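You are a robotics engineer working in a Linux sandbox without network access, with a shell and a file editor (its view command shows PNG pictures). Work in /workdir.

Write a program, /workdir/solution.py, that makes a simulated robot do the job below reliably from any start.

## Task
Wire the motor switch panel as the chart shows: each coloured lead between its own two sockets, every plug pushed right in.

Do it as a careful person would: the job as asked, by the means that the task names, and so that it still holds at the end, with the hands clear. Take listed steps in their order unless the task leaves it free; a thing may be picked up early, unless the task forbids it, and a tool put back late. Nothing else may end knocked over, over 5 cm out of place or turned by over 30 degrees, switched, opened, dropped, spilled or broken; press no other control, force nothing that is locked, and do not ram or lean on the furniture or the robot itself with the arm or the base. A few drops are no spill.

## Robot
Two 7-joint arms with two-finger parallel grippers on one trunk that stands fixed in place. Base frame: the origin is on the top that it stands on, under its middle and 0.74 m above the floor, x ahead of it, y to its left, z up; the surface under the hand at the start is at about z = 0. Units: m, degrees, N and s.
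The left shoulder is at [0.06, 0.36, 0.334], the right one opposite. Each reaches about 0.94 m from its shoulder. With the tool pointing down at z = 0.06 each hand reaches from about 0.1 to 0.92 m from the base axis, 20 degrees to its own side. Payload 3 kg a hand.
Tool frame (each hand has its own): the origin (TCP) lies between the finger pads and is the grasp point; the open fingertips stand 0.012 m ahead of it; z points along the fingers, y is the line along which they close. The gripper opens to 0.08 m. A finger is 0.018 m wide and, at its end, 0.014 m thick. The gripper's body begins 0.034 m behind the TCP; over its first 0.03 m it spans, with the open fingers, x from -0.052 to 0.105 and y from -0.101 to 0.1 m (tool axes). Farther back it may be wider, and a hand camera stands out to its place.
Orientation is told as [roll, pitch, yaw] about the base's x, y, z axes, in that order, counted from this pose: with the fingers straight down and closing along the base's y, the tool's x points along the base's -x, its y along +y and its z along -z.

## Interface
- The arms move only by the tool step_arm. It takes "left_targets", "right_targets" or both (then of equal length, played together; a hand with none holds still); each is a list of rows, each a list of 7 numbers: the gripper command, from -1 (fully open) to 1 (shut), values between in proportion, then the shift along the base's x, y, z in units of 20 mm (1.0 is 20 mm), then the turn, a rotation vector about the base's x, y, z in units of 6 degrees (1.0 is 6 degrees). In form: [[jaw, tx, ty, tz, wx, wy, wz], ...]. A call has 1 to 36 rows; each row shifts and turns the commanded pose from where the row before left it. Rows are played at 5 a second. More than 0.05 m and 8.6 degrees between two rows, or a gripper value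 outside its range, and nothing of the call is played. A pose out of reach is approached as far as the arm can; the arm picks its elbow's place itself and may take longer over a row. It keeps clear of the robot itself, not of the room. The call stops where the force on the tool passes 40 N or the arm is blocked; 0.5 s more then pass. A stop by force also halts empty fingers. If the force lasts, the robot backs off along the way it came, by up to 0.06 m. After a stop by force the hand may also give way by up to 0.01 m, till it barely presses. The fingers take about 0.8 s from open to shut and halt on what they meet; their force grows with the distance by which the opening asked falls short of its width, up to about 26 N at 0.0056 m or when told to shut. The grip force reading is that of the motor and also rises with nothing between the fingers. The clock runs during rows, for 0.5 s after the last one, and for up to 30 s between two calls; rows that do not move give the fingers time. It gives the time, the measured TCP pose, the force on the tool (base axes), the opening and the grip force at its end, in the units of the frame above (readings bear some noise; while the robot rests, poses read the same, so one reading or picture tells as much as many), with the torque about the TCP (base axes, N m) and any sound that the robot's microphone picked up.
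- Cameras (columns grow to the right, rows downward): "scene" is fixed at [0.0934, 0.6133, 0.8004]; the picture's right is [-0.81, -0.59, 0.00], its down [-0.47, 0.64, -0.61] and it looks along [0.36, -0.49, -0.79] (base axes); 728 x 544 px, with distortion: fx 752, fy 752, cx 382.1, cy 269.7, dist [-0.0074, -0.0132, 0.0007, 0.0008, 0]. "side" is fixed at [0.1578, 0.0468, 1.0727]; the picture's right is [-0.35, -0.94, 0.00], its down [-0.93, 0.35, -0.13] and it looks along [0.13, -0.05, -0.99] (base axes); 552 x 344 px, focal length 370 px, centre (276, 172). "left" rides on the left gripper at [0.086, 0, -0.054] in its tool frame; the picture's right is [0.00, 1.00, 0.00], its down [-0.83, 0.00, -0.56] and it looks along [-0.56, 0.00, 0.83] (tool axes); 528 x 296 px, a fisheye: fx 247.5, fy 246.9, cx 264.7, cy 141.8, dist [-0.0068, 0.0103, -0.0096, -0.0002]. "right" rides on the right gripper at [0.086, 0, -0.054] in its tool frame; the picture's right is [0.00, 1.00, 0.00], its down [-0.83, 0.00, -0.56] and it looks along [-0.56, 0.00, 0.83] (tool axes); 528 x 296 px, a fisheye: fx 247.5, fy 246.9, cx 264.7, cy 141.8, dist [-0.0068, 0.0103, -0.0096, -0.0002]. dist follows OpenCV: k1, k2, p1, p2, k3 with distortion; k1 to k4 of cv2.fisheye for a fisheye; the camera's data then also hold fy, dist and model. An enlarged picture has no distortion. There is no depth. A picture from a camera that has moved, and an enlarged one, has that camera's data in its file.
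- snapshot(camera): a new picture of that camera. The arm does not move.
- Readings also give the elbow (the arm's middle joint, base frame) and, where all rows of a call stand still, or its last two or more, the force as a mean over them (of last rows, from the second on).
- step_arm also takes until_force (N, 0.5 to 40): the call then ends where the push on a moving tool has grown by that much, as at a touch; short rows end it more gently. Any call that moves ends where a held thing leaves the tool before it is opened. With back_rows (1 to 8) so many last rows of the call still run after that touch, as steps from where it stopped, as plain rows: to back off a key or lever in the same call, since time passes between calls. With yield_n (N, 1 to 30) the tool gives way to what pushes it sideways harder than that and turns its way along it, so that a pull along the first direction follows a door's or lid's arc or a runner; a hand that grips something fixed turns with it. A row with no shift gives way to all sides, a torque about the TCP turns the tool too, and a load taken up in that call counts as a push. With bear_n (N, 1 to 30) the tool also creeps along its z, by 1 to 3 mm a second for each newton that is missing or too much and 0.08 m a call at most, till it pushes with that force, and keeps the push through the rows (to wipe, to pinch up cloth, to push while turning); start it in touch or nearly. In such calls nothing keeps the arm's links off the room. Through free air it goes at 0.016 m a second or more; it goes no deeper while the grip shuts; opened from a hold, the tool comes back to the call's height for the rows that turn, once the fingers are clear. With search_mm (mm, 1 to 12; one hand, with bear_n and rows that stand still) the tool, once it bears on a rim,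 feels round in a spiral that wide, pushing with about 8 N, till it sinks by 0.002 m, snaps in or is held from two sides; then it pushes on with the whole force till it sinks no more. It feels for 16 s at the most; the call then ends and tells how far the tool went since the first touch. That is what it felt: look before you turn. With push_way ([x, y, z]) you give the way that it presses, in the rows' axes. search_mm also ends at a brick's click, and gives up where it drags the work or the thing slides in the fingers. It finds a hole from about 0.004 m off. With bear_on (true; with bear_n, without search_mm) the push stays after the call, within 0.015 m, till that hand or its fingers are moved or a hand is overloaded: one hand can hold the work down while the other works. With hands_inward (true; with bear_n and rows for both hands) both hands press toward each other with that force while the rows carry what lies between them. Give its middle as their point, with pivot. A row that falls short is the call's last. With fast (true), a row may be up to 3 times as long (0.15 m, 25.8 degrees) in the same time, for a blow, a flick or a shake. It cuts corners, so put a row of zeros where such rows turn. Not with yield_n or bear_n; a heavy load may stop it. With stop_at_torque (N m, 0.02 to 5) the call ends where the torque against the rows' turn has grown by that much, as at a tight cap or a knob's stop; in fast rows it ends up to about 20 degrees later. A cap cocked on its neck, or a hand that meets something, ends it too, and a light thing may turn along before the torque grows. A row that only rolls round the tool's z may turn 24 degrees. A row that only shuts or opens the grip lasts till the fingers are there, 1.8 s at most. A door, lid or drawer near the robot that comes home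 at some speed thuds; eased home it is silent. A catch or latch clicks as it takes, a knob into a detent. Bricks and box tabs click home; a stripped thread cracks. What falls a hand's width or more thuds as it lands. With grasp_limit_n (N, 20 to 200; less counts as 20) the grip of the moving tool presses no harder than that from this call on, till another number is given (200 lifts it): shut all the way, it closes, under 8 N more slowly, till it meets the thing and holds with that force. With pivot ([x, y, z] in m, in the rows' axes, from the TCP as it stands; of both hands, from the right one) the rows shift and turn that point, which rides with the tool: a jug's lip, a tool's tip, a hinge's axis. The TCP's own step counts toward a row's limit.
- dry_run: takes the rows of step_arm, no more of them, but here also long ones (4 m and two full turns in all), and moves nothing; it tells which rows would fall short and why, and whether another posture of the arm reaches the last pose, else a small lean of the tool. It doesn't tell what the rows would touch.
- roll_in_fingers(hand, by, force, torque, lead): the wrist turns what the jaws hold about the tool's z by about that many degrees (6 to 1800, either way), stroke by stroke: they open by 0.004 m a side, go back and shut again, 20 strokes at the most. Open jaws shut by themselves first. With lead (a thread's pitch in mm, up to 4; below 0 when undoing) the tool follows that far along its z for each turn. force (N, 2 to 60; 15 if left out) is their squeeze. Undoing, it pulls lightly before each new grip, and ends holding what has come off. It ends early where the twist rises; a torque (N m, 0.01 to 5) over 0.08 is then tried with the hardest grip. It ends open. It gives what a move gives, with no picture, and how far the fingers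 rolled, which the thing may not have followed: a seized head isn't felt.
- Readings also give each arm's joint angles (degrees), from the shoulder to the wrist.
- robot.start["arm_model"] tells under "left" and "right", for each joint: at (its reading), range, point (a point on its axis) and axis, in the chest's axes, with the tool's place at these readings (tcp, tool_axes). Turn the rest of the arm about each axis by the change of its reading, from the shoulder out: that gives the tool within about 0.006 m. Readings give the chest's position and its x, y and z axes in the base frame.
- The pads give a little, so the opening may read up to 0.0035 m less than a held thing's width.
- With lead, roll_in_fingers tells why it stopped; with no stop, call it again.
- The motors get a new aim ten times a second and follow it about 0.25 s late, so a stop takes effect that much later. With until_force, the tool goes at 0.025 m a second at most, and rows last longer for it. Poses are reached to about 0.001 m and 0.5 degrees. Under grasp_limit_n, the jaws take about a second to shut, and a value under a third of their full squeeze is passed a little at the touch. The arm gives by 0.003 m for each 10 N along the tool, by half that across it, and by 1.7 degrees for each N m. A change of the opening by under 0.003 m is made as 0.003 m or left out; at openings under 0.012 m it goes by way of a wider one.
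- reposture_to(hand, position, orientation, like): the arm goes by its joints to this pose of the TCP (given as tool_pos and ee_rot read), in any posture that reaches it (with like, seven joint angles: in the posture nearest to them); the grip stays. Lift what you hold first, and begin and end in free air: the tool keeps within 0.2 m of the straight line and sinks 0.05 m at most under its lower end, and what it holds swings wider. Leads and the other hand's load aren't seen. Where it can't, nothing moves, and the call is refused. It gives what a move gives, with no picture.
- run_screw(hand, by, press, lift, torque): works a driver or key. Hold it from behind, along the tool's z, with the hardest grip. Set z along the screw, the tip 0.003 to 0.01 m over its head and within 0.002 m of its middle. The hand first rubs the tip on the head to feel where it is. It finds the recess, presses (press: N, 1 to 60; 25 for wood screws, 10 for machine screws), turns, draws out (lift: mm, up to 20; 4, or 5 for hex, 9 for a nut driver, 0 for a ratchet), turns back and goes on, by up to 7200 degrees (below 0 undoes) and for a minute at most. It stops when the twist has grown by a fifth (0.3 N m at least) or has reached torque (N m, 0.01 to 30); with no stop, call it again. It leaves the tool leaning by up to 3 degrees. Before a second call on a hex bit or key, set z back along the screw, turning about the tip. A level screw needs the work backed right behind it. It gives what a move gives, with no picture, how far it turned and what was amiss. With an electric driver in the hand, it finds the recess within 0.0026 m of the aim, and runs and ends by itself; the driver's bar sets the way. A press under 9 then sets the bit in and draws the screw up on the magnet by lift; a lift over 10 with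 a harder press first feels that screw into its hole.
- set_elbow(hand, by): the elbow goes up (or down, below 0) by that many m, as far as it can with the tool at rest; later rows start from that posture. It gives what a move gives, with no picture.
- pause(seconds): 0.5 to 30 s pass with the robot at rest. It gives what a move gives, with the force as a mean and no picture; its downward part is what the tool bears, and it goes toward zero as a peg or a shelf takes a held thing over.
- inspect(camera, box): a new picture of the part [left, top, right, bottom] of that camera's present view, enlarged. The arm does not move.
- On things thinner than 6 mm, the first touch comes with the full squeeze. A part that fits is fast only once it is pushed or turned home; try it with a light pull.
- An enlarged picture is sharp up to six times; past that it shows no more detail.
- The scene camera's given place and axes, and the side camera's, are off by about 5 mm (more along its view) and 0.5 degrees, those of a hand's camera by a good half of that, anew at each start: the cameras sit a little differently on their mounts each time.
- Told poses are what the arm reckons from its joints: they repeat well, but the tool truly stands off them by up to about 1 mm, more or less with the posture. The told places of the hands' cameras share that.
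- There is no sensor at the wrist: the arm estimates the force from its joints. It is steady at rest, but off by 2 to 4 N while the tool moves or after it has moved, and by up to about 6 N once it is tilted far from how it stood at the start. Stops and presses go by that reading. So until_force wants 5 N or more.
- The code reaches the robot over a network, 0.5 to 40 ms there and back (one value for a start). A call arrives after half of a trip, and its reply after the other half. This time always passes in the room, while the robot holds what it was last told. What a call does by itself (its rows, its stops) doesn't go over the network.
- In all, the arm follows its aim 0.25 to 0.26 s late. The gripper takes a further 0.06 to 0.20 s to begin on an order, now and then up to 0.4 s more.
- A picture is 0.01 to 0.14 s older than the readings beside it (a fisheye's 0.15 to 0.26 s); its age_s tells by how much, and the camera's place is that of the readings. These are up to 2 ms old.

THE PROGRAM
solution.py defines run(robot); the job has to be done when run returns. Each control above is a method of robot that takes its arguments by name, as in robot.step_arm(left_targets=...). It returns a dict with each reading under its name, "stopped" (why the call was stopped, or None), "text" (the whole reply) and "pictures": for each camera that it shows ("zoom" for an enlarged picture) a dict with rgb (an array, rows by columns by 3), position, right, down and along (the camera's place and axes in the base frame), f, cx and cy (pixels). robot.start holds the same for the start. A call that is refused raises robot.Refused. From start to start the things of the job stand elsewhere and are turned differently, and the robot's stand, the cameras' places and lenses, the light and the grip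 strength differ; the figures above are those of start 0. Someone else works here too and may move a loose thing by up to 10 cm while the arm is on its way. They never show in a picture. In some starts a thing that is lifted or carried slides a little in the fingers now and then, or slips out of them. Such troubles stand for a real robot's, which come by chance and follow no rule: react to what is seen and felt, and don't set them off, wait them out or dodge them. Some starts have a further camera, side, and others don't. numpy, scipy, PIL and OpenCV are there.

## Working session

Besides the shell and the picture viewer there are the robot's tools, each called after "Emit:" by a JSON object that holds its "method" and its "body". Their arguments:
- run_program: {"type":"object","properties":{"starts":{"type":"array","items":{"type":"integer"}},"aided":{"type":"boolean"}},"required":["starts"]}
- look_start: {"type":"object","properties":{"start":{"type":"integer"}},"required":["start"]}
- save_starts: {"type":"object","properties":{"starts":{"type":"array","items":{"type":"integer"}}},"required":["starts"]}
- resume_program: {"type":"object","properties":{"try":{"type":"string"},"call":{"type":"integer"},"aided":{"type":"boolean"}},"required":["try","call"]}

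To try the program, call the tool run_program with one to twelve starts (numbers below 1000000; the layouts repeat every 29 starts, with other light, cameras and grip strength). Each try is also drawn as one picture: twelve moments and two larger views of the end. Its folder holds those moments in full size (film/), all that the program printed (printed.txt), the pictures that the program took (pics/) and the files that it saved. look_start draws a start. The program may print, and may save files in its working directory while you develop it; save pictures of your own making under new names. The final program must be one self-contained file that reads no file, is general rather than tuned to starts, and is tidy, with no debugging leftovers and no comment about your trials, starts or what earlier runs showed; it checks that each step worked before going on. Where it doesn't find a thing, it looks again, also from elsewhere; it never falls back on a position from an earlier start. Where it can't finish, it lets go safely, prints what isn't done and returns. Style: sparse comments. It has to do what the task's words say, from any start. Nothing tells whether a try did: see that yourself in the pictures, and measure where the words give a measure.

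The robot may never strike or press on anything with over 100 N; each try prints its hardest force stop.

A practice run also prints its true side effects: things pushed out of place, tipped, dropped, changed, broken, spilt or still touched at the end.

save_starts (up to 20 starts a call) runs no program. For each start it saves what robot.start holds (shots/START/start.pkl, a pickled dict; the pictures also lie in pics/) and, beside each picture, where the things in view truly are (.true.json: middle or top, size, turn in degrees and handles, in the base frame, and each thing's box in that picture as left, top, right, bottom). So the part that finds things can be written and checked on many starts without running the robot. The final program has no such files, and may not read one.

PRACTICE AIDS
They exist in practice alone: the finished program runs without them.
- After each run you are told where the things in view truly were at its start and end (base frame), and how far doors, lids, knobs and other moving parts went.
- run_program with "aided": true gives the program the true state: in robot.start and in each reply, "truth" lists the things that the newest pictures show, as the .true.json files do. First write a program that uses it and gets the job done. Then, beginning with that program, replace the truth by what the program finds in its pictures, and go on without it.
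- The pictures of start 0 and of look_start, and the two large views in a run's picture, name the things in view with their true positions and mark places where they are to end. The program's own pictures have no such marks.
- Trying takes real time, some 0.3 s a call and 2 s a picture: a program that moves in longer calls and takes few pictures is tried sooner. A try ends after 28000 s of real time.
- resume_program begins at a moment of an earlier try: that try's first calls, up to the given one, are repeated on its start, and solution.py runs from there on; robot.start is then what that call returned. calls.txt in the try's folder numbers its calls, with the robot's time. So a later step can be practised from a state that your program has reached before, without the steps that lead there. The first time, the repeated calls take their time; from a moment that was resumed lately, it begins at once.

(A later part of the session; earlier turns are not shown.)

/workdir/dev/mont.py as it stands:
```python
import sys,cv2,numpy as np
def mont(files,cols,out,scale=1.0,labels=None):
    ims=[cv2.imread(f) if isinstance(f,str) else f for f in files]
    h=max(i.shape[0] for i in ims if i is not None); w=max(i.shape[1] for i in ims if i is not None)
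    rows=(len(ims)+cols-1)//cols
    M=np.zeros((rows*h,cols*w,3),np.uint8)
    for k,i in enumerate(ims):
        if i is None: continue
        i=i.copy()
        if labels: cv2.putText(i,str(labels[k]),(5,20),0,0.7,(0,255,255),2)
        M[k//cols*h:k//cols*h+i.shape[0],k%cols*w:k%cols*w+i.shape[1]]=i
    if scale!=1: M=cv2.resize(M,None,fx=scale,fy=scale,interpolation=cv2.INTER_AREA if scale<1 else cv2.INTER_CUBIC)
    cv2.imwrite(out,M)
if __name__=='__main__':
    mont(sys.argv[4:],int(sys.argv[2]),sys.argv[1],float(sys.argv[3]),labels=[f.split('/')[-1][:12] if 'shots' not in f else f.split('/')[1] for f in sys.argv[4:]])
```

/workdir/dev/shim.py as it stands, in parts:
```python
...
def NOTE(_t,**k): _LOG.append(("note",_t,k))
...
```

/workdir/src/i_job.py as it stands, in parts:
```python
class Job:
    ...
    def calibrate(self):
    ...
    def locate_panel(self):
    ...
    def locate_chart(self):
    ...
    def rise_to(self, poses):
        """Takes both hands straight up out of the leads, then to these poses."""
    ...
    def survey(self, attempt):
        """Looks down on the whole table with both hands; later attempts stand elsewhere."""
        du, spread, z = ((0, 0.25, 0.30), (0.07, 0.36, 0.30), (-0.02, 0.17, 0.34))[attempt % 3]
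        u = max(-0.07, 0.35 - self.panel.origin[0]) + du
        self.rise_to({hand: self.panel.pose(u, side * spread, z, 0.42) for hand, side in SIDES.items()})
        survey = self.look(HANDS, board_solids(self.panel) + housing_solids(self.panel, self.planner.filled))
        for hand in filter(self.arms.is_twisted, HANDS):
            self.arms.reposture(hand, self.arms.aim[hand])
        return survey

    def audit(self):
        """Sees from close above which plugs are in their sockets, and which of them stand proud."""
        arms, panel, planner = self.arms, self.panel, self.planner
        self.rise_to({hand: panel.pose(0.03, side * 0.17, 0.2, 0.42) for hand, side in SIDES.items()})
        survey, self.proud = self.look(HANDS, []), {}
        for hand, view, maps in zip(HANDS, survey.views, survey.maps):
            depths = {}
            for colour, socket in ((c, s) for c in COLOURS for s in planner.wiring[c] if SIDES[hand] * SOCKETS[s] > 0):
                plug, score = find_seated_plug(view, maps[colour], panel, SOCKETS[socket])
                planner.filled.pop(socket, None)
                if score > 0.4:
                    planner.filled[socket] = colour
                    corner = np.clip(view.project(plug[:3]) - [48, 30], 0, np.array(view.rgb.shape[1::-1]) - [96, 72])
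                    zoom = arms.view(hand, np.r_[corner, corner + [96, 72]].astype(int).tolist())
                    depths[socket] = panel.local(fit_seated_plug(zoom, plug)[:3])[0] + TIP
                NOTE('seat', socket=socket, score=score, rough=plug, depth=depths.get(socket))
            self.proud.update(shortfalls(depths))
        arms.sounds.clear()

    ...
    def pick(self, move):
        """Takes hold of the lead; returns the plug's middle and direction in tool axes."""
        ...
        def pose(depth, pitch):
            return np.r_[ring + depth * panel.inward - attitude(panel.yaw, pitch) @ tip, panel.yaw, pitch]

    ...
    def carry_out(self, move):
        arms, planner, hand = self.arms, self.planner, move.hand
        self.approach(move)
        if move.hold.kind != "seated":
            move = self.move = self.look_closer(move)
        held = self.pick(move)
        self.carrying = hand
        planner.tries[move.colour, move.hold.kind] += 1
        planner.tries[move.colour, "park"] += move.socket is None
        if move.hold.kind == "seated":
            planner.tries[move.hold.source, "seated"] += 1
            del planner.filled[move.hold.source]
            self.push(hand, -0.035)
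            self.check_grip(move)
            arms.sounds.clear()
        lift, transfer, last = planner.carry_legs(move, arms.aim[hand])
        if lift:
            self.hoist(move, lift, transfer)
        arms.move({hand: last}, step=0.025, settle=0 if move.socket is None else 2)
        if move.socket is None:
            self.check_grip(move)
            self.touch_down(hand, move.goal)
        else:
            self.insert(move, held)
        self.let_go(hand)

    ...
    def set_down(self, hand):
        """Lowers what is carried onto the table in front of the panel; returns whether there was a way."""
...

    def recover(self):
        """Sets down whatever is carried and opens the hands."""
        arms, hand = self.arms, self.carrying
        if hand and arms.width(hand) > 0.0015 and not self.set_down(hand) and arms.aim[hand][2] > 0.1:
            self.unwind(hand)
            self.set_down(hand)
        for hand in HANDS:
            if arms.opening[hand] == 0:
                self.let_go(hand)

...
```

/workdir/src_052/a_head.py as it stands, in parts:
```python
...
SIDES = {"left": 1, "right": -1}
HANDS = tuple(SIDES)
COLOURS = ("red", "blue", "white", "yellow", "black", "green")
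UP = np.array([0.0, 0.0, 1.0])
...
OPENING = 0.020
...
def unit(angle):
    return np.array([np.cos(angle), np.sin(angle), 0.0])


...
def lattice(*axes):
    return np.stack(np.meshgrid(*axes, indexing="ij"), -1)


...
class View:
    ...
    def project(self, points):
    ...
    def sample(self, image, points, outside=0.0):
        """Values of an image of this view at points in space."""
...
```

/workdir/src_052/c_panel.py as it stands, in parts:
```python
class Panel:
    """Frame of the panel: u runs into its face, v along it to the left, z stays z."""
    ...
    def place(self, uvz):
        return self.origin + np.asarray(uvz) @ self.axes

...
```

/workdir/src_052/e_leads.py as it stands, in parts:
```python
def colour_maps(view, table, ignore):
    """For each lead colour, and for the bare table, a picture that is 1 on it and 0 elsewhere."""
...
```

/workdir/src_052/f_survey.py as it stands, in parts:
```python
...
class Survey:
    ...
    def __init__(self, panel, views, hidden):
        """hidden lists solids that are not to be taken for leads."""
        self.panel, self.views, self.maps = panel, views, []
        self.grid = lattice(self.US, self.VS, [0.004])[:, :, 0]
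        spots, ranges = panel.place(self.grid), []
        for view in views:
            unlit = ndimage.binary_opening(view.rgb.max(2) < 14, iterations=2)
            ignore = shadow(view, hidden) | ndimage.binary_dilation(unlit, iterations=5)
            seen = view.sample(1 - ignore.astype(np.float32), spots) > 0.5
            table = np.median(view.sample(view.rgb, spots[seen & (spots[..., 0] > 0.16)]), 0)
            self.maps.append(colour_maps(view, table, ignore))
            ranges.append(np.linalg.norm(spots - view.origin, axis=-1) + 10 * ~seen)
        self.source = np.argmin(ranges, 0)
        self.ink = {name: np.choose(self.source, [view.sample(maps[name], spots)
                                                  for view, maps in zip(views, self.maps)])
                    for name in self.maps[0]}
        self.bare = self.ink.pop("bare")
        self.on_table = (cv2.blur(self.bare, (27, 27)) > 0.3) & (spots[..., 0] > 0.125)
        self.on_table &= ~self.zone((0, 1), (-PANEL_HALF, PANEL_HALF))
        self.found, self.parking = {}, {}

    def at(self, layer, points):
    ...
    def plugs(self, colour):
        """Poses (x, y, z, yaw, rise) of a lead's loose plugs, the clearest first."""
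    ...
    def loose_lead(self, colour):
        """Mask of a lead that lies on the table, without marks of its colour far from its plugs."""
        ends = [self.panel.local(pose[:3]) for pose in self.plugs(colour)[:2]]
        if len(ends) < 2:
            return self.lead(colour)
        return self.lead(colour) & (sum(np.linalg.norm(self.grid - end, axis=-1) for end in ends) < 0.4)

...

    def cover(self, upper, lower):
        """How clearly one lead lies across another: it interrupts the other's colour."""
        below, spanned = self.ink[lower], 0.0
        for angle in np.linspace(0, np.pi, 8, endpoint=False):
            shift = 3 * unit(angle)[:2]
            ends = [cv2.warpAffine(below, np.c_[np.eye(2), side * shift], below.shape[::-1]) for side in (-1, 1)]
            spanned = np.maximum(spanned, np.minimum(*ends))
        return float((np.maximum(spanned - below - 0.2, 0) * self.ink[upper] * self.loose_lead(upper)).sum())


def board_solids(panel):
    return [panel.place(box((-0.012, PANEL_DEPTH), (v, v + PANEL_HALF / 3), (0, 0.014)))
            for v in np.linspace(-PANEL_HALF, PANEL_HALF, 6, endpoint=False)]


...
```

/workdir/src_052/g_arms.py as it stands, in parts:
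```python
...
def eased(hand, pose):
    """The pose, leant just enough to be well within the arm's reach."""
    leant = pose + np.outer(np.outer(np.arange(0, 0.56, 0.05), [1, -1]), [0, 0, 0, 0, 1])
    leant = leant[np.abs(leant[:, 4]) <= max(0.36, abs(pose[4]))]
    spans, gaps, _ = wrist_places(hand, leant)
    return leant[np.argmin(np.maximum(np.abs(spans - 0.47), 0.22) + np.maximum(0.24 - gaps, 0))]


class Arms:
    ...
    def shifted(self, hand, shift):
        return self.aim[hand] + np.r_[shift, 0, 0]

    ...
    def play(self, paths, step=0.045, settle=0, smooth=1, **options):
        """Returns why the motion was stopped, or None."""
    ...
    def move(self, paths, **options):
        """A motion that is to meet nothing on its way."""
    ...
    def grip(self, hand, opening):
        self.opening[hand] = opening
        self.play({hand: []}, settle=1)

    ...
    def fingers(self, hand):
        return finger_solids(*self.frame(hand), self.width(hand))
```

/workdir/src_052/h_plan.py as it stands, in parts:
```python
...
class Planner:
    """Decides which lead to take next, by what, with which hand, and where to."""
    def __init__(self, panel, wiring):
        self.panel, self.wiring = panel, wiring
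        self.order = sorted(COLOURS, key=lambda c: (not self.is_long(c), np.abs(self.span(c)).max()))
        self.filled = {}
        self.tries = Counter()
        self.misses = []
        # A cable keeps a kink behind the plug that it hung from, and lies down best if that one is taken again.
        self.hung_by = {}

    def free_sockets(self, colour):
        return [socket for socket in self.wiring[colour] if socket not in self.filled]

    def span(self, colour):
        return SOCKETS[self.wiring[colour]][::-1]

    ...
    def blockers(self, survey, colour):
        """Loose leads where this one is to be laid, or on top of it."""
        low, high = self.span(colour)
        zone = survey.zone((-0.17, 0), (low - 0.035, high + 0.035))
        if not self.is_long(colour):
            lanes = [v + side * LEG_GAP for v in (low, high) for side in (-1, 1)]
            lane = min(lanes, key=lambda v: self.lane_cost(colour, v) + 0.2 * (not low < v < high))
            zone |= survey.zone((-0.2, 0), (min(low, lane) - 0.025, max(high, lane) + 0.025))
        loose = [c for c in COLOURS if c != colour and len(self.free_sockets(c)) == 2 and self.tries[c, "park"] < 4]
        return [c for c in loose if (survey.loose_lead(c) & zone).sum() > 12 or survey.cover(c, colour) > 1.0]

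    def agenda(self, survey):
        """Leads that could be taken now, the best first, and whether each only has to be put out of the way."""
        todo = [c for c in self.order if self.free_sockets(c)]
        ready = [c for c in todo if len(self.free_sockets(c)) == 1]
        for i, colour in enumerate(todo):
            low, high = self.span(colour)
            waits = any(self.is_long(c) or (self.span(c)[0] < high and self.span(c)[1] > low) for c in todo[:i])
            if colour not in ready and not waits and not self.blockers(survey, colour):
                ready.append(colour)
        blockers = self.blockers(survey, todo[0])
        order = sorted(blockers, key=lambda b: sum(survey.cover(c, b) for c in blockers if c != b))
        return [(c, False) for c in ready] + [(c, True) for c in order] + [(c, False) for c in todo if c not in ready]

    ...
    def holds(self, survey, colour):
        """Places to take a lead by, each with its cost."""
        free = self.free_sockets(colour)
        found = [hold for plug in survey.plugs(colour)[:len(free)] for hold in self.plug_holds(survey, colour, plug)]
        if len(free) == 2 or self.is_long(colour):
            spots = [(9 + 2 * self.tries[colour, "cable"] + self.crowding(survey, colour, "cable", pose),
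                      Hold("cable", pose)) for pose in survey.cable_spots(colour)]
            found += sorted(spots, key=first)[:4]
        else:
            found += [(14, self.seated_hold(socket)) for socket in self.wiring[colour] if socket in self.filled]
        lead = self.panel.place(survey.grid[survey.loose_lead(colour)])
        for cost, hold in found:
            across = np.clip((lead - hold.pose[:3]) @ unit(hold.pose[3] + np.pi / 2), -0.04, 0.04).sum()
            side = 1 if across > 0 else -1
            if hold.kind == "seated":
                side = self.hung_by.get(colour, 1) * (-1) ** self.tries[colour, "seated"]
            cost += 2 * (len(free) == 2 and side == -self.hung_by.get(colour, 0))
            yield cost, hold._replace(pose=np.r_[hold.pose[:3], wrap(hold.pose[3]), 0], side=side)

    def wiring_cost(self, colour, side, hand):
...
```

View /workdir/tmp/a.png

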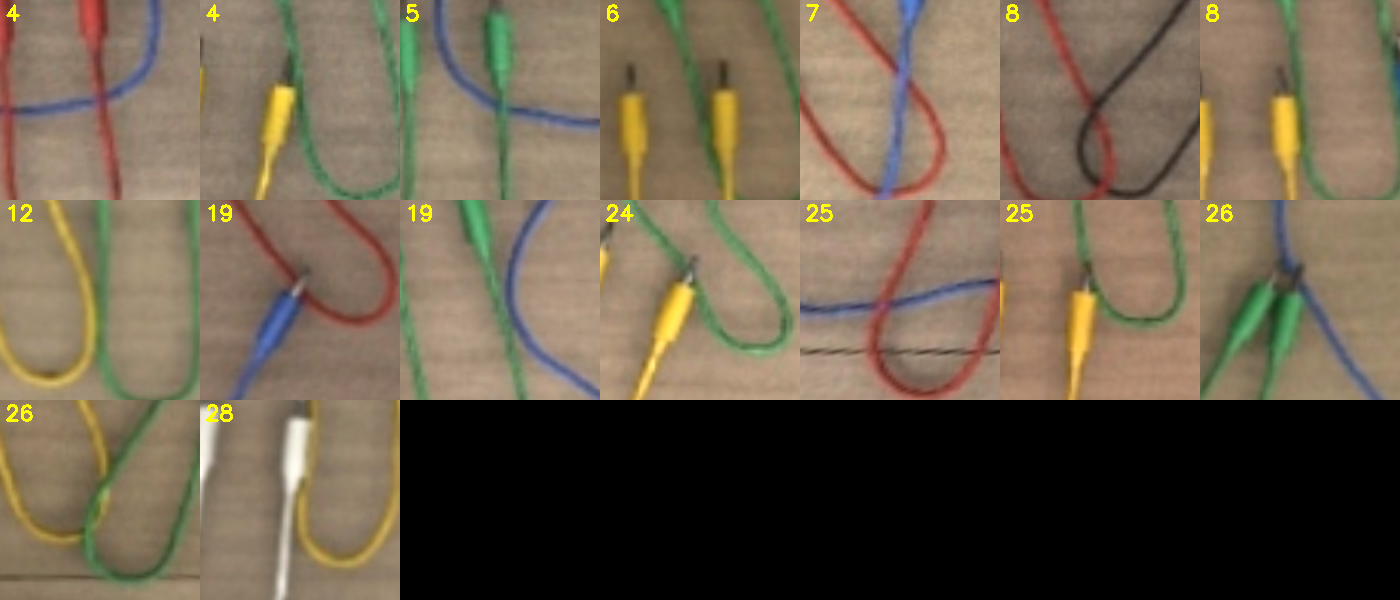

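```bash
cd /workdir && python3 - <<'E'
def sub(p,a,b):
    s=open(p).read(); assert s.count(a)==1,(p,a,s.count(a)); open(p,'w').write(s.replace(a,b))
f='src/f_survey.py'
sub(f,"""        self.panel, self.views, self.maps = panel, views, []
""","""        self.panel, self.views, self.maps, self.tables = panel, views, [], []
""")
sub(f,"""            table = np.median(view.sample(view.rgb, spots[seen & (spots[..., 0] > 0.16)]), 0)
            self.maps.append(colour_maps(view, table, ignore))
""","""            self.tables.append(np.median(view.sample(view.rgb, spots[seen & (spots[..., 0] > 0.16)]), 0))
            self.maps.append(colour_maps(view, self.tables[-1], ignore))
""")
sub(f,"""        self.found, self.parking = {}, {}
""","""        self.found, self.parking, self.covers = {}, {}, Counter()
""")
s=open(f).read(); a=s.index("    def cover(self"); b=s.index("def board_solids")
s=s[:a]+'''    def contacts(self, colours):
        """Pairs of these leads that touch, each with the grid cell where they do."""
        near = {colour: ndimage.binary_dilation(self.loose_lead(colour), iterations=2) for colour in colours}
        for pair in combinations(colours, 2):
            labels, count = ndimage.label(ndimage.binary_dilation(near[pair[0]] & near[pair[1]], iterations=3))
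            for cell in ndimage.center_of_mass(labels > 0, labels, np.arange(count) + 1):
                yield pair, tuple(np.round(cell).astype(int))

    def judge_contact(self, pair, cell, zoom):
        """Notes from an enlarged picture which lead lies on top: it interrupts the other's colour."""
        maps = colour_maps(zoom, self.tables[self.source[cell]], np.zeros(zoom.rgb.shape[:2], bool))
        patch = self.panel.place(self.grid[cell] + lattice(*[np.arange(-0.018, 0.018, 0.001)] * 2, [0.0]))
        shifts = np.array([reach * unit(angle) for reach in (0.005, 0.009) for angle in np.arange(0, np.pi, 0.2)])
        for upper, lower in (pair, pair[::-1]):
            spanned = np.minimum(zoom.sample(maps[lower], patch + shifts), zoom.sample(maps[lower], patch - shifts))
            area = ((spanned.max(-1) > 0.6) & (zoom.sample(maps[upper], patch[:, :, 0]) > 0.6)).sum()
            NOTE('cover', upper=upper, lower=lower, area=area)
            self.covers[upper, lower] += area

    def lies_on(self, upper, lower):
        return self.covers[upper, lower] > self.covers[lower, upper] + 4


'''+s[b:]
open(f,'w').write(s)

f='src/h_plan.py'
sub(f,"""        return [c for c in loose if (survey.loose_lead(c) & zone).sum() > 12 or survey.cover(c, colour) > 1.0]
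""","""        return [c for c in loose if (survey.loose_lead(c) & zone).sum() > 12 or survey.lies_on(c, colour)]
""")
sub(f,"""sum(survey.cover(c, b) for c in blockers if c != b))""","""sum(survey.lies_on(c, b) for c in blockers))""")
sub(f,"""        loose = [c for c in COLOURS if c != colour and len(self.free_sockets(c)) == 2 and self.tries[c, "park"] < 4]
""","""        loose = [c for c in self.loose_leads() if c != colour and self.tries[c, "park"] < 4]
""")
sub(f,"""    def span(self, colour):
""","""    def loose_leads(self):
        return [colour for colour in COLOURS if len(self.free_sockets(colour)) == 2]

    def span(self, colour):
""")
sub(f,"""            cost += 2 * (len(free) == 2 and side == -self.hung_by.get(colour, 0))
""","""            cost += 2 * (len(free) == 2 and side == -self.hung_by.get(colour, 0))
            cost += 5 * self.fumbles[colour, hold.kind]
""")
sub(f,"""        self.tries = Counter()
""","""        self.tries, self.fumbles = Counter(), Counter()
""")

f='src/i_job.py'
sub(f,"""        for hand in filter(self.arms.is_twisted, HANDS):
""","""        for pair, cell in survey.contacts(self.planner.loose_leads()):
            view, spot = survey.views[survey.source[cell]], self.panel.place(survey.grid[cell])
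            survey.judge_contact(pair, cell, self.arms.view(HANDS[survey.source[cell]], box_round(view, spot)))
        for hand in filter(self.arms.is_twisted, HANDS):
""")
sub(f,"""                    corner = np.clip(view.project(plug[:3]) - [48, 30], 0, np.array(view.rgb.shape[1::-1]) - [96, 72])
                    zoom = arms.view(hand, np.r_[corner, corner + [96, 72]].astype(int).tolist())
""","""                    zoom = arms.view(hand, box_round(view, plug[:3]))
""")
sub(f,"""        held = self.pick(move)
        self.carrying = hand
""","""        planner.fumbles[move.colour, move.hold.kind] += 1
        held = self.pick(move)
        self.carrying = hand
        planner.fumbles.clear()
""")
f='src/a_head.py'
open(f,'a').write('''def box_round(view, point):
    """The part of a picture that is enlarged to look at a point."""
    corner = np.clip(view.project(point) - [48, 30], 0, np.array(view.rgb.shape[1::-1]) - [96, 72])
    return np.r_[corner, corner + [96, 72]].astype(int).tolist()


''')
E
tail -12 src/a_head.py; cat > dev/h_cross.py <<'E'


def _work(s):
    s.calibrate(); s.locate_panel(); s.locate_chart()
    for a in (0,1,2):
        sv=s.survey(a); print(a,{k:int(v) for k,v in sv.covers.items() if v}, s.planner.agenda(sv)[:3] if a==0 else '')
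Job.work=_work
E
bash dev/build.sh dev/h_cross.py
```

```text
        flat = uv.reshape(-1, 2)
        padded = np.resize(flat, (len(flat) // 1000 + 1, 1000, 2))
        values = cv2.remap(image, padded, None, cv2.INTER_LINEAR, borderValue=(outside,) * 4)
        return values.reshape(-1, *image.shape[2:])[:len(flat)].reshape(*uv.shape[:-1], *image.shape[2:])


def box_round(view, point):
    """The part of a picture that is enlarged to look at a point."""
    corner = np.clip(view.project(point) - [48, 30], 0, np.array(view.rgb.shape[1::-1]) - [96, 72])
    return np.r_[corner, corner + [96, 72]].astype(int).tolist()


1489 solution.py
```

Emit:
{"method": "run_program", "body": {"starts": [4,5,7,8,25,26,240]}}

```text
start 4: the program ran to its end; ended at 23 s after 28 calls; force stops 0; side effects: none; picture: runs/055_start4/film.png
truly, at the start (base frame, m): yellow link lead middle [0.214, 0.219, 0.003]; yellow plug middle [0.299, 0.223, 0.006], turned -102.0 degrees; yellow plug middle [0.29, 0.178, 0.006], turned -102.0 degrees; green link lead middle [0.292, 0.142, 0.003]; green plug middle [0.368, 0.181, 0.006], turned -78.0 degrees; green plug middle [0.377, 0.136, 0.006], turned -78.0 degrees; blue link lead middle [0.255, -0.051, 0.003]; blue plug middle [0.344, 0.068, 0.006], turned -84.0 degrees; blue plug middle [0.369, -0.146, 0.006], turned -84.0 degrees; red link lead middle [0.198, -0.109, 0.004]; red plug middle [0.279, -0.08, 0.006], turned -86.0 degrees; red plug middle [0.281, -0.126, 0.006], turned -85.0 degrees; black link lead middle [0.282, -0.241, 0.003]; black plug middle [0.367, -0.236, 0.006], turned -102.0 degrees; black plug middle [0.358, -0.281, 0.006], turned -101.0 degrees; white link lead middle [0.249,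 0.319, 0.003]
truly, at the end (base frame, m): yellow link lead middle [0.214, 0.219, 0.003]; yellow plug middle [0.299, 0.223, 0.006], turned -102.0 degrees; yellow plug middle [0.29, 0.178, 0.006], turned -102.0 degrees; green link lead middle [0.292, 0.142, 0.003]; green plug middle [0.368, 0.181, 0.006], turned -78.0 degrees; green plug middle [0.377, 0.136, 0.006], turned -78.0 degrees; blue link lead middle [0.255, -0.051, 0.003]; blue plug middle [0.344, 0.068, 0.006], turned -84.0 degrees; blue plug middle [0.369, -0.146, 0.006], turned -84.0 degrees; red link lead middle [0.198, -0.109, 0.004]; red plug middle [0.279, -0.08, 0.006], turned -86.0 degrees; red plug middle [0.281, -0.126, 0.006], turned -85.0 degrees; black link lead middle [0.282, -0.241, 0.003]; black plug middle [0.367, -0.236, 0.006], turned -102.0 degrees; black plug middle [0.358, -0.281, 0.006], turned -101.0 degrees; white link lead middle [0.249, 0.319, 0.003]
0 {('red', 'blue'): 29} [('red', True), ('yellow', True), ('green', True)]
1 {('red', 'blue'): 34, ('blue', 'red'): 1, ('yellow', 'green'): 1} 
2 {('red', 'blue'): 25} 
Not done: the red lead is not wired; the blue lead is not wired; the white lead is not wired; the yellow lead is not wired; the black lead is not wired; the green lead is not wired

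start 5: the program ran to its end; ended at 21 s after 23 calls; force stops 0; side effects: none; picture: runs/055_start5/film.png
truly, at the start (base frame, m): yellow link lead middle [0.222, 0.203, 0.003]; yellow plug middle [0.304, 0.227, 0.006], turned -89.0 degrees; yellow plug middle [0.305, 0.181, 0.006], turned -89.0 degrees; green link lead middle [0.202, 0.053, 0.003]; green plug middle [0.283, 0.08, 0.006], turned -86.0 degrees; green plug middle [0.286, 0.034, 0.006], turned -86.0 degrees; blue link lead middle [0.272, -0.044, 0.003]; blue plug middle [0.386, 0.051, 0.006], turned -97.0 degrees; blue plug middle [0.361, -0.163, 0.006], turned -97.0 degrees; red link lead middle [0.249, -0.244, 0.003]; red plug middle [0.326, -0.207, 0.006], turned -81.0 degrees; red plug middle [0.334, -0.253, 0.006], turned -81.0 degrees; black link lead middle [0.265, -0.343, 0.003]; black plug middle [0.343, -0.309, 0.006], turned -82.0 degrees; black plug middle [0.35, -0.355, 0.006], turned -82.0 degrees; white link lead middle [0.245, 0.341, 0.003]
truly, at the end (base frame, m): yellow link lead middle [0.222, 0.203, 0.003]; yellow plug middle [0.304, 0.227, 0.006], turned -89.0 degrees; yellow plug middle [0.305, 0.181, 0.006], turned -89.0 degrees; green link lead middle [0.202, 0.053, 0.003]; green plug middle [0.283, 0.08, 0.006], turned -86.0 degrees; green plug middle [0.286, 0.034, 0.006], turned -86.0 degrees; blue link lead middle [0.272, -0.044, 0.003]; blue plug middle [0.386, 0.051, 0.006], turned -97.0 degrees; blue plug middle [0.361, -0.163, 0.006], turned -97.0 degrees; red link lead middle [0.249, -0.244, 0.003]; red plug middle [0.326, -0.207, 0.006], turned -81.0 degrees; red plug middle [0.334, -0.253, 0.006], turned -81.0 degrees; black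 link lead middle [0.265, -0.343, 0.003]; black plug middle [0.343, -0.309, 0.006], turned -82.0 degrees; black plug middle [0.35, -0.355, 0.006], turned -82.0 degrees; white link lead middle [0.245, 0.341, 0.003]
0 {('green', 'blue'): 20} [('yellow', True), ('green', True), ('blue', False)]
1 {('green', 'blue'): 22} 
2 {('green', 'blue'): 19} 
Not done: the red lead is not wired; the blue lead is not wired; the white lead is not wired; the yellow lead is not wired; the black lead is not wired; the green lead is not wired

start 7: the program ran to its end; ended at 22 s after 26 calls; force stops 0; side effects: none; picture: runs/055_start7/film.png
truly, at the start (base frame, m): yellow link lead middle [0.27, 0.311, 0.003]; yellow plug middle [0.353, 0.335, 0.006], turned -89.0 degrees; yellow plug middle [0.354, 0.289, 0.006], turned -89.0 degrees; green link lead middle [0.288, 0.239, 0.003]; green plug middle [0.373, 0.241, 0.006], turned -104.0 degrees; green plug middle [0.362, 0.196, 0.006], turned -104.0 degrees; blue link lead middle [0.212, 0.048, 0.004]; blue plug middle [0.325, 0.144, 0.006], turned -95.0 degrees; blue plug middle [0.304, -0.07, 0.006], turned -98.0 degrees; red link lead middle [0.237, -0.043, 0.003]; red plug middle [0.29, 0.025, 0.006], turned -53.0 degrees; red plug middle [0.316, -0.013, 0.006], turned -54.0 degrees; black link lead middle [0.28, -0.2, 0.003]; black plug middle [0.365, -0.204, 0.006], turned -108.0 degrees; black plug middle [0.351, -0.248, 0.006], turned -108.0 degrees; white link lead middle [0.393, 0.477, 0.003]
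truly, at the end (base frame, m): yellow link lead middle [0.27, 0.311, 0.003]; yellow plug middle [0.353, 0.335, 0.006], turned -89.0 degrees; yellow plug middle [0.354, 0.289, 0.006], turned -89.0 degrees; green link lead middle [0.288, 0.239, 0.003]; green plug middle [0.373, 0.241, 0.006], turned -104.0 degrees; green plug middle [0.362, 0.196, 0.006], turned -104.0 degrees; blue link lead middle [0.212, 0.048, 0.004]; blue plug middle [0.325, 0.144, 0.006], turned -95.0 degrees; blue plug middle [0.304, -0.07, 0.006], turned -98.0 degrees; red link lead middle [0.237, -0.043, 0.003]; red plug middle [0.29, 0.025, 0.006], turned -53.0 degrees; red plug middle [0.316, -0.013, 0.006], turned -54.0 degrees; black link lead middle [0.28, -0.2, 0.003]; black plug middle [0.365, -0.204, 0.006], turned -108.0 degrees; black plug middle [0.351, -0.248, 0.006], turned -108.0 degrees; white link lead middle [0.393, 0.477, 0.003]
0 {('blue', 'red'): 40} [('red', True), ('yellow', True), ('green', True)]
1 {('blue', 'red'): 84} 
2 {('blue', 'red'): 43} 
Not done: the red lead is not wired; the blue lead is not wired; the white lead is not wired; the yellow lead is not wired; the black lead is not wired; the green lead is not wired

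start 8: the program ran to its end; ended at 22 s after 30 calls; force stops 0; side effects: none; picture: runs/055_start8/film.png
truly, at the start (base frame, m): yellow link lead middle [0.203, 0.155, 0.003]; yellow plug middle [0.284, 0.181, 0.006], turned -87.0 degrees; yellow plug middle [0.286, 0.138, 0.006], turned -85.0 degrees; green link lead middle [0.288, 0.104, 0.003]; green plug middle [0.365, 0.141, 0.006], turned -79.0 degrees; green plug middle [0.373, 0.096, 0.006], turned -80.0 degrees; blue link lead middle [0.227, -0.053, 0.003]; blue plug middle [0.303, 0.075, 0.006], turned -77.0 degrees; blue plug middle [0.351, -0.134, 0.006], turned -77.0 degrees; red link lead middle [0.284, -0.24, 0.005]; red plug middle [0.356, -0.191, 0.006], turned -68.0 degrees; red plug middle [0.366, -0.23, 0.006], turned -68.0 degrees; black link lead middle [0.29, -0.296, 0.004]; black plug middle [0.368, -0.329, 0.006], turned -125.0 degrees; black plug middle [0.348, -0.356, 0.006], turned -120.0 degrees; white link lead middle [0.347, 0.326, 0.003]
truly, at the end (base frame, m): yellow link lead middle [0.203, 0.155, 0.003]; yellow plug middle [0.284, 0.181, 0.006], turned -87.0 degrees; yellow plug middle [0.286, 0.138, 0.006], turned -85.0 degrees; green link lead middle [0.288, 0.104, 0.003]; green plug middle [0.365, 0.141, 0.006], turned -79.0 degrees; green plug middle [0.373, 0.096, 0.006], turned -80.0 degrees; blue link lead middle [0.227, -0.053, 0.003]; blue plug middle [0.303, 0.075, 0.006], turned -77.0 degrees; blue plug middle [0.351, -0.134, 0.006], turned -77.0 degrees; red link lead middle [0.284, -0.24, 0.005]; red plug middle [0.356, -0.191, 0.006], turned -68.0 degrees; red plug middle [0.366, -0.23, 0.006], turned -68.0 degrees; black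 link lead middle [0.29, -0.296, 0.004]; black plug middle [0.368, -0.329, 0.006], turned -125.0 degrees; black plug middle [0.348, -0.356, 0.006], turned -120.0 degrees; white link lead middle [0.347, 0.326, 0.003]
0 {('red', 'black'): 27, ('black', 'red'): 20} [('yellow', True), ('green', True), ('blue', False)]
1 {('red', 'black'): 24, ('black', 'red'): 9, ('blue', 'black'): 39, ('black', 'blue'): 22} 
2 {('red', 'black'): 16, ('black', 'red'): 6} 
Not done: the red lead is not wired; the blue lead is not wired; the white lead is not wired; the yellow lead is not wired; the black lead is not wired; the green lead is not wired

start 25: the program ran to its end; ended at 23 s after 27 calls; force stops 0; side effects: none; picture: runs/055_start25/film.png
truly, at the start (base frame, m): yellow link lead middle [0.173, 0.109, 0.003]; yellow plug middle [0.258, 0.12, 0.006], turned -98.0 degrees; yellow plug middle [0.251, 0.075, 0.006], turned -98.0 degrees; green link lead middle [0.294, 0.052, 0.003]; green plug middle [0.378, 0.076, 0.006], turned -97.0 degrees; green plug middle [0.373, 0.03, 0.006], turned -97.0 degrees; blue link lead middle [0.233, -0.174, 0.003]; blue plug middle [0.317, -0.052, 0.006], turned -82.0 degrees; blue plug middle [0.351, -0.265, 0.006], turned -81.0 degrees; red link lead middle [0.196, -0.173, 0.006]; red plug middle [0.283, -0.181, 0.006], turned -110.0 degrees; red plug middle [0.262, -0.225, 0.006], turned -110.0 degrees; black link lead middle [0.257, -0.373, 0.003]; black plug middle [0.341, -0.392, 0.006], turned -118.0 degrees; black plug middle [0.32, -0.432, 0.006], turned -118.0 degrees; white link lead middle [0.365, 0.258, 0.003]
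truly, at the end (base frame, m): yellow link lead middle [0.173, 0.109, 0.003]; yellow plug middle [0.258, 0.12, 0.006], turned -98.0 degrees; yellow plug middle [0.251, 0.075, 0.006], turned -98.0 degrees; green link lead middle [0.294, 0.052, 0.003]; green plug middle [0.378, 0.076, 0.006], turned -97.0 degrees; green plug middle [0.373, 0.03, 0.006], turned -97.0 degrees; blue link lead middle [0.233, -0.174, 0.003]; blue plug middle [0.317, -0.052, 0.006], turned -82.0 degrees; blue plug middle [0.351, -0.265, 0.006], turned -81.0 degrees; red link lead middle [0.196, -0.173, 0.006]; red plug middle [0.283, -0.181, 0.006], turned -110.0 degrees; red plug middle [0.262, -0.225, 0.006], turned -110.0 degrees; black link lead middle [0.257, -0.373, 0.003]; black plug middle [0.341, -0.392, 0.006], turned -118.0 degrees; black plug middle [0.32, -0.432, 0.006], turned -118.0 degrees; white link lead middle [0.365, 0.258, 0.003]
0 {('red', 'blue'): 29, ('blue', 'red'): 4, ('yellow', 'green'): 1} [('red', True), ('yellow', True), ('green', True)]
1 {('red', 'blue'): 35, ('blue', 'red'): 4} 
2 {('red', 'blue'): 30, ('blue', 'red'): 2, ('yellow', 'green'): 1} 
Not done: the red lead is not wired; the blue lead is not wired; the white lead is not wired; the yellow lead is not wired; the black lead is not wired; the green lead is not wired

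start 26: the program ran to its end; ended at 22 s after 27 calls; force stops 0; side effects: none; picture: runs/055_start26/film.png
truly, at the start (base frame, m): yellow link lead middle [0.24, 0.339, 0.003]; yellow plug middle [0.31, 0.388, 0.006], turned -70.0 degrees; yellow plug middle [0.326, 0.345, 0.006], turned -72.0 degrees; green link lead middle [0.217, 0.286, 0.005]; green plug middle [0.295, 0.262, 0.006], turned -120.0 degrees; green plug middle [0.29, 0.246, 0.006], turned -105.0 degrees; blue link lead middle [0.261, 0.133, 0.003]; blue plug middle [0.375, 0.249, 0.006], turned -93.0 degrees; blue plug middle [0.365, 0.034, 0.006], turned -93.0 degrees; red link lead middle [0.223, -0.033, 0.003]; red plug middle [0.296, 0.012, 0.006], turned -74.0 degrees; red plug middle [0.309, -0.032, 0.006], turned -74.0 degrees; black link lead middle [0.313, -0.247, 0.003]; black plug middle [0.383, -0.197, 0.006], turned -70.0 degrees; black plug middle [0.399, -0.241, 0.006], turned -70.0 degrees; white link lead middle [0.346, 0.532, 0.003]
truly, at the end (base frame, m): yellow link lead middle [0.24, 0.339, 0.003]; yellow plug middle [0.31, 0.388, 0.006], turned -70.0 degrees; yellow plug middle [0.326, 0.345, 0.006], turned -72.0 degrees; green link lead middle [0.217, 0.286, 0.005]; green plug middle [0.295, 0.262, 0.006], turned -120.0 degrees; green plug middle [0.29, 0.246, 0.006], turned -105.0 degrees; blue link lead middle [0.261, 0.133, 0.003]; blue plug middle [0.375, 0.249, 0.006], turned -93.0 degrees; blue plug middle [0.365, 0.034, 0.006], turned -93.0 degrees; red link lead middle [0.223, -0.033, 0.003]; red plug middle [0.296, 0.012, 0.006], turned -74.0 degrees; red plug middle [0.309, -0.032, 0.006], turned -74.0 degrees; black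 link lead middle [0.313, -0.247, 0.003]; black plug middle [0.383, -0.197, 0.006], turned -70.0 degrees; black plug middle [0.399, -0.241, 0.006], turned -70.0 degrees; white link lead middle [0.346, 0.532, 0.003]
0 {('yellow', 'green'): 7, ('green', 'yellow'): 61} [('red', True), ('green', True), ('yellow', True)]
1 {('yellow', 'green'): 1, ('green', 'yellow'): 22} 
2 {('yellow', 'green'): 4, ('green', 'yellow'): 63} 
Not done: the red lead is not wired; the blue lead is not wired; the white lead is not wired; the yellow lead is not wired; the black lead is not wired; the green lead is not wired

start 240: the program ran to its end; ended at 24 s after 28 calls; force stops 0; side effects: none; picture: runs/055_start240/film.png
truly, at the start (base frame, m): yellow link lead middle [0.203, 0.155, 0.003]; yellow plug middle [0.284, 0.181, 0.006], turned -87.0 degrees; yellow plug middle [0.286, 0.138, 0.006], turned -85.0 degrees; green link lead middle [0.288, 0.104, 0.003]; green plug middle [0.365, 0.141, 0.006], turned -79.0 degrees; green plug middle [0.373, 0.096, 0.006], turned -80.0 degrees; blue link lead middle [0.227, -0.053, 0.003]; blue plug middle [0.303, 0.075, 0.006], turned -77.0 degrees; blue plug middle [0.351, -0.134, 0.006], turned -77.0 degrees; red link lead middle [0.284, -0.24, 0.005]; red plug middle [0.356, -0.191, 0.006], turned -68.0 degrees; red plug middle [0.366, -0.23, 0.006], turned -68.0 degrees; black link lead middle [0.29, -0.296, 0.004]; black plug middle [0.368, -0.329, 0.006], turned -125.0 degrees; black plug middle [0.348, -0.356, 0.006], turned -120.0 degrees; white link lead middle [0.347, 0.326, 0.003]
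truly, at the end (base frame, m): yellow link lead middle [0.203, 0.155, 0.003]; yellow plug middle [0.284, 0.181, 0.006], turned -87.0 degrees; yellow plug middle [0.286, 0.138, 0.006], turned -85.0 degrees; green link lead middle [0.288, 0.104, 0.003]; green plug middle [0.365, 0.141, 0.006], turned -79.0 degrees; green plug middle [0.373, 0.096, 0.006], turned -80.0 degrees; blue link lead middle [0.227, -0.053, 0.003]; blue plug middle [0.303, 0.075, 0.006], turned -77.0 degrees; blue plug middle [0.351, -0.134, 0.006], turned -77.0 degrees; red link lead middle [0.284, -0.24, 0.005]; red plug middle [0.356, -0.191, 0.006], turned -68.0 degrees; red plug middle [0.366, -0.23, 0.006], turned -68.0 degrees; black link lead middle [0.29, -0.296, 0.004]; black plug middle [0.368, -0.329, 0.006], turned -125.0 degrees; black plug middle [0.348, -0.356, 0.006], turned -120.0 degrees; white link lead middle [0.347, 0.326, 0.003]
0 {('red', 'black'): 27, ('black', 'red'): 17} [('yellow', True), ('green', True), ('blue', False)]
1 {('red', 'black'): 27, ('black', 'red'): 7, ('yellow', 'green'): 1} 
2 {} 
Not done: the red lead is not wired; the blue lead is not wired; the white lead is not wired; the yellow lead is not wired; the black lead is not wired; the green lead is not wired
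```

```bash
cd /workdir; python3 dev/mont.py tmp/a.png 5 0.5 runs/055_start8/pics/*zoom.png runs/055_start240/pics/*zoom.png
```

```text
(no output)
```

View /workdir/tmp/a.png

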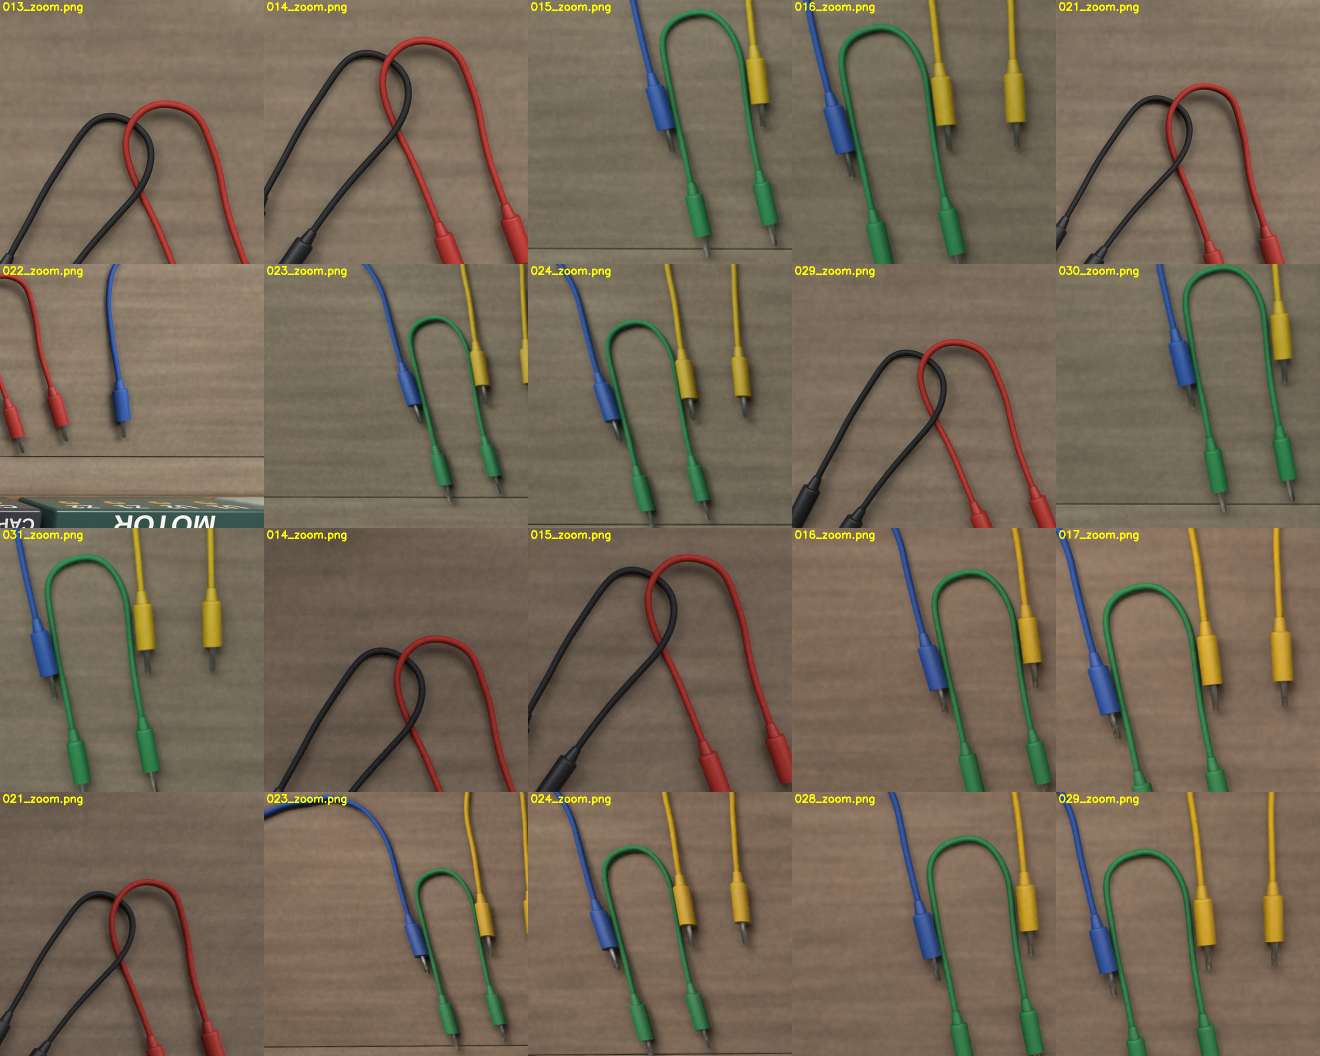

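```bash
cd /workdir && python3 - <<'E'
def sub(p,a,b):
    s=open(p).read(); assert s.count(a)==1,(p,a,s.count(a)); open(p,'w').write(s.replace(a,b))
f='src/f_survey.py'
sub(f,"self.found, self.parking, self.covers = {}, {}, Counter()","self.found, self.parking, self.crossings = {}, {}, {}")
s=open(f).read(); a=s.index("    def judge_contact(self"); b=s.index("def board_solids")
s=s[:a]+'''    def judge_contact(self, pair, cell, zoom):
        """Notes from an enlarged picture where one of the leads passes over the other and interrupts its colour."""
        maps = colour_maps(zoom, self.tables[self.source[cell]], np.zeros(zoom.rgb.shape[:2], bool))
        patch = self.panel.place(self.grid[cell] + lattice(*[np.arange(-0.018, 0.018, 0.001)] * 2, [0.0]))
        shifts = np.array([reach * unit(angle) for reach in (0.005, 0.009) for angle in np.arange(0, np.pi, 0.2)])
        for upper, lower in (pair, pair[::-1]):
            spanned = np.minimum(zoom.sample(maps[lower], patch + shifts), zoom.sample(maps[lower], patch - shifts))
            over = (spanned.max(-1, keepdims=True) > 0.6) & (zoom.sample(maps[upper], patch) > 0.6)
            NOTE('cover', upper=upper, lower=lower, area=over.sum())
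            if over.sum() > 7:
                self.crossings.setdefault((upper, lower), []).append(patch[over].mean(0))

    def lies_on(self, upper, lower):
        return (upper, lower) in self.crossings and (lower, upper) not in self.crossings

    def is_pinned(self, colour, plug):
        """Whether this plug is the one next to where its lead passes under another."""
        spots = [spot for upper in COLOURS for spot in self.crossings.get((upper, colour), [])]
        gaps = [sum(np.linalg.norm(end[:3] - spot) for spot in spots) for end in (plug, *self.plugs(colour)[:2])]
        return gaps[0] < max(gaps)


'''+s[b:]
open(f,'w').write(s)
f='src/h_plan.py'
sub(f,"""            cost += 5 * self.fumbles[colour, hold.kind]
""","""            cost += 5 * self.fumbles[colour, hold.kind]
            cost += 12 * (hold.kind == "plug" and survey.is_pinned(colour, hold.pose))
""")
f='src/i_job.py'
sub(f,"""    def recover(self):
""","""    def shake_off(self, hand):
        \"\"\"Opens the hand wide just over the table, in case a lead has caught on its fingers.\"\"\"
        self.rise_to({hand: eased(hand, self.panel.pose(-0.06, SIDES[hand] * 0.42, 0.3))})
        if self.set_down(hand):
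            self.arms.grip(hand, 0.07)
            self.arms.play({hand: [eased(hand, self.arms.shifted(hand, 0.12 * UP))]}, step=0.025)
            self.arms.grip(hand, OPENING)

    def recover(self):
""")
E
cat > dev/h_shake.py <<'E'


def _work(s):
    s.panel=Panel(0.430,-0.041,0.0); s.planner=Planner(s.panel,{'red': [0, 2], 'blue': [1, 7], 'white': [3, 4], 'yellow': [5, 6], 'black': [8, 10], 'green': [9, 11]})
    s.arms.opening=dict.fromkeys(HANDS,OPENING)
    s.arms.view('left'); s.shake_off('left'); s.arms.view('left'); s.survey(0)
Job.work=_work
E
bash dev/build.sh dev/h_shake.py; awk '$4!="dry_run"{printf "%s:%s:%s ", $1,$2,substr($4,1,4)}' runs/048_start145/calls.txt | cut -c3300-
```

```text
1505 solution.py
1.9:snap 260:386.6:step 261:386.6:snap 263:388.4:step 264:391.3:step 265:393.4:step 266:394.5:step 267:398.3:step 268:399.4:step 269:399.5:insp 270:400.6:step 271:400.6:insp 272:402.3:step 273:403.1:step 274:404.4:step 275:425.0:step 276:427.9:step 277:429.2:step 278:429.3:insp 279:430.4:step 280:430.5:insp 282:432.8:step 283:433.9:step 284:434.6:step 285:435.6:step 286:436.5:step 287:439.6:step 288:439.7:snap 289:439.7:snap 290:440.0:insp 291:440.0:insp 292:440.1:insp 293:440.1:insp 294:440.2:insp 295:442.4:step 296:444.4:step 297:446.2:step 298:448.1:step 299:449.5:step 301:450.7:step 302:452.4:step 303:453.5:step 304:453.6:snap 305:453.6:snap 307:458.3:step 308:459.2:step 309:462.0:step 310:463.1:step 311:464.3:step 312:465.2:step 313:468.8:step 314:468.8:snap 315:468.8:snap 316:469.1:insp 317:469.2:insp 318:469.2:insp 319:469.3:insp 320:471.3:step 321:471.3:snap 322:471.4:snap 324:476.9:step 325:477.0:snap 326:479.8:step 327:479.9:snap 328:479.9:snap 330:485.3:step 331:485.4:snap 332:489.2:step 333:489.3:snap 334:489.3:snap 336:495.5:step 337:495.5:snap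 338:499.8:step 339:499.8:snap 340:499.9:snap 341:500.1:insp 342:500.2:insp 343:500.2:insp 344:500.3:insp 345:502.3:step 346:502.3:snap 347:502.4:snap 349:508.1:step 350:508.2:snap 351:511.8:step 352:511.9:snap 353:511.9:snap 355:517.0:step 356:517.0:snap 358:518.4:step 359:521.1:step 360:524.3:step 361:524.3:snap 362:524.4:snap 364:531.0:step 365:531.1:snap 366:534.7:step 367:534.8:snap 368:534.8:snap 369:535.1:insp 370:535.1:insp 371:535.2:insp 372:535.3:insp 373:537.2:step 374:537.3:snap 375:537.3:snap 377:546.3:step 378:546.3:snap 379:547.1:step 380:548.7:step 
```

Emit:
{"method": "resume_program", "body": {"try": "048_start145", "call": 332}}

```text
start 145: the program ran to its end; ended at 506 s after 15 calls; force stops 6, the hardest at 60 N; side effects: none; picture: runs/056_start145/film.png
truly, at the start (base frame, m): yellow link lead middle [0.266, 0.234, 0.003]; yellow plug middle [0.35, 0.254, 0.006], turned -92.0 degrees; yellow plug middle [0.348, 0.208, 0.006], turned -92.0 degrees; green link lead middle [0.247, 0.145, 0.003]; green plug middle [0.332, 0.151, 0.006], turned -102.0 degrees; green plug middle [0.323, 0.106, 0.006], turned -101.0 degrees; blue link lead middle [0.26, -0.022, 0.003]; blue plug middle [0.379, 0.068, 0.006], turned -99.0 degrees; blue plug middle [0.345, -0.145, 0.006], turned -99.0 degrees; red link lead middle [0.246, -0.251, 0.003]; red plug middle [0.32, -0.207, 0.006], turned -75.0 degrees; red plug middle [0.332, -0.252, 0.006], turned -75.0 degrees; black link lead middle [0.299, -0.327, 0.003]; black plug middle [0.385, -0.324, 0.006], turned -103.0 degrees; black plug middle [0.374, -0.369, 0.006], turned -103.0 degrees; white link lead middle [0.303, 0.38, 0.003]
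truly, at the end (base frame, m): yellow link lead middle [0.341, -0.057, 0.032]; yellow plug middle [0.42, -0.022, 0.05], turned -90.0 degrees; yellow plug middle [0.42, -0.086, 0.05], turned -90.0 degrees; green link lead middle [0.417, 0.566, 0.004]; green plug middle [0.508, 0.579, 0.007], turned -97.0 degrees; green plug middle [0.486, 0.522, 0.006], turned -98.0 degrees; blue link lead middle [0.342, 0.03, 0.027]; blue plug middle [0.42, 0.182, 0.05], turned -89.0 degrees; blue plug middle [0.42, -0.124, 0.05], turned -90.0 degrees; red link lead middle [0.246, -0.251, 0.003]; red plug middle [0.32, -0.207, 0.006], turned -75.0 degrees; red plug middle [0.332, -0.252, 0.006], turned -75.0 degrees; black link lead middle [0.299, -0.327, 0.003]; black plug middle [0.385, -0.324, 0.006], turned -103.0 degrees; black plug middle [0.374, -0.369, 0.006], turned -103.0 degrees; white link lead middle [0.269, 0.332, 0.014]
Not done: the red lead is not wired; the blue lead is not wired; the white lead is not wired; the yellow lead is not wired; the black lead is not wired; the green lead is not wired
```

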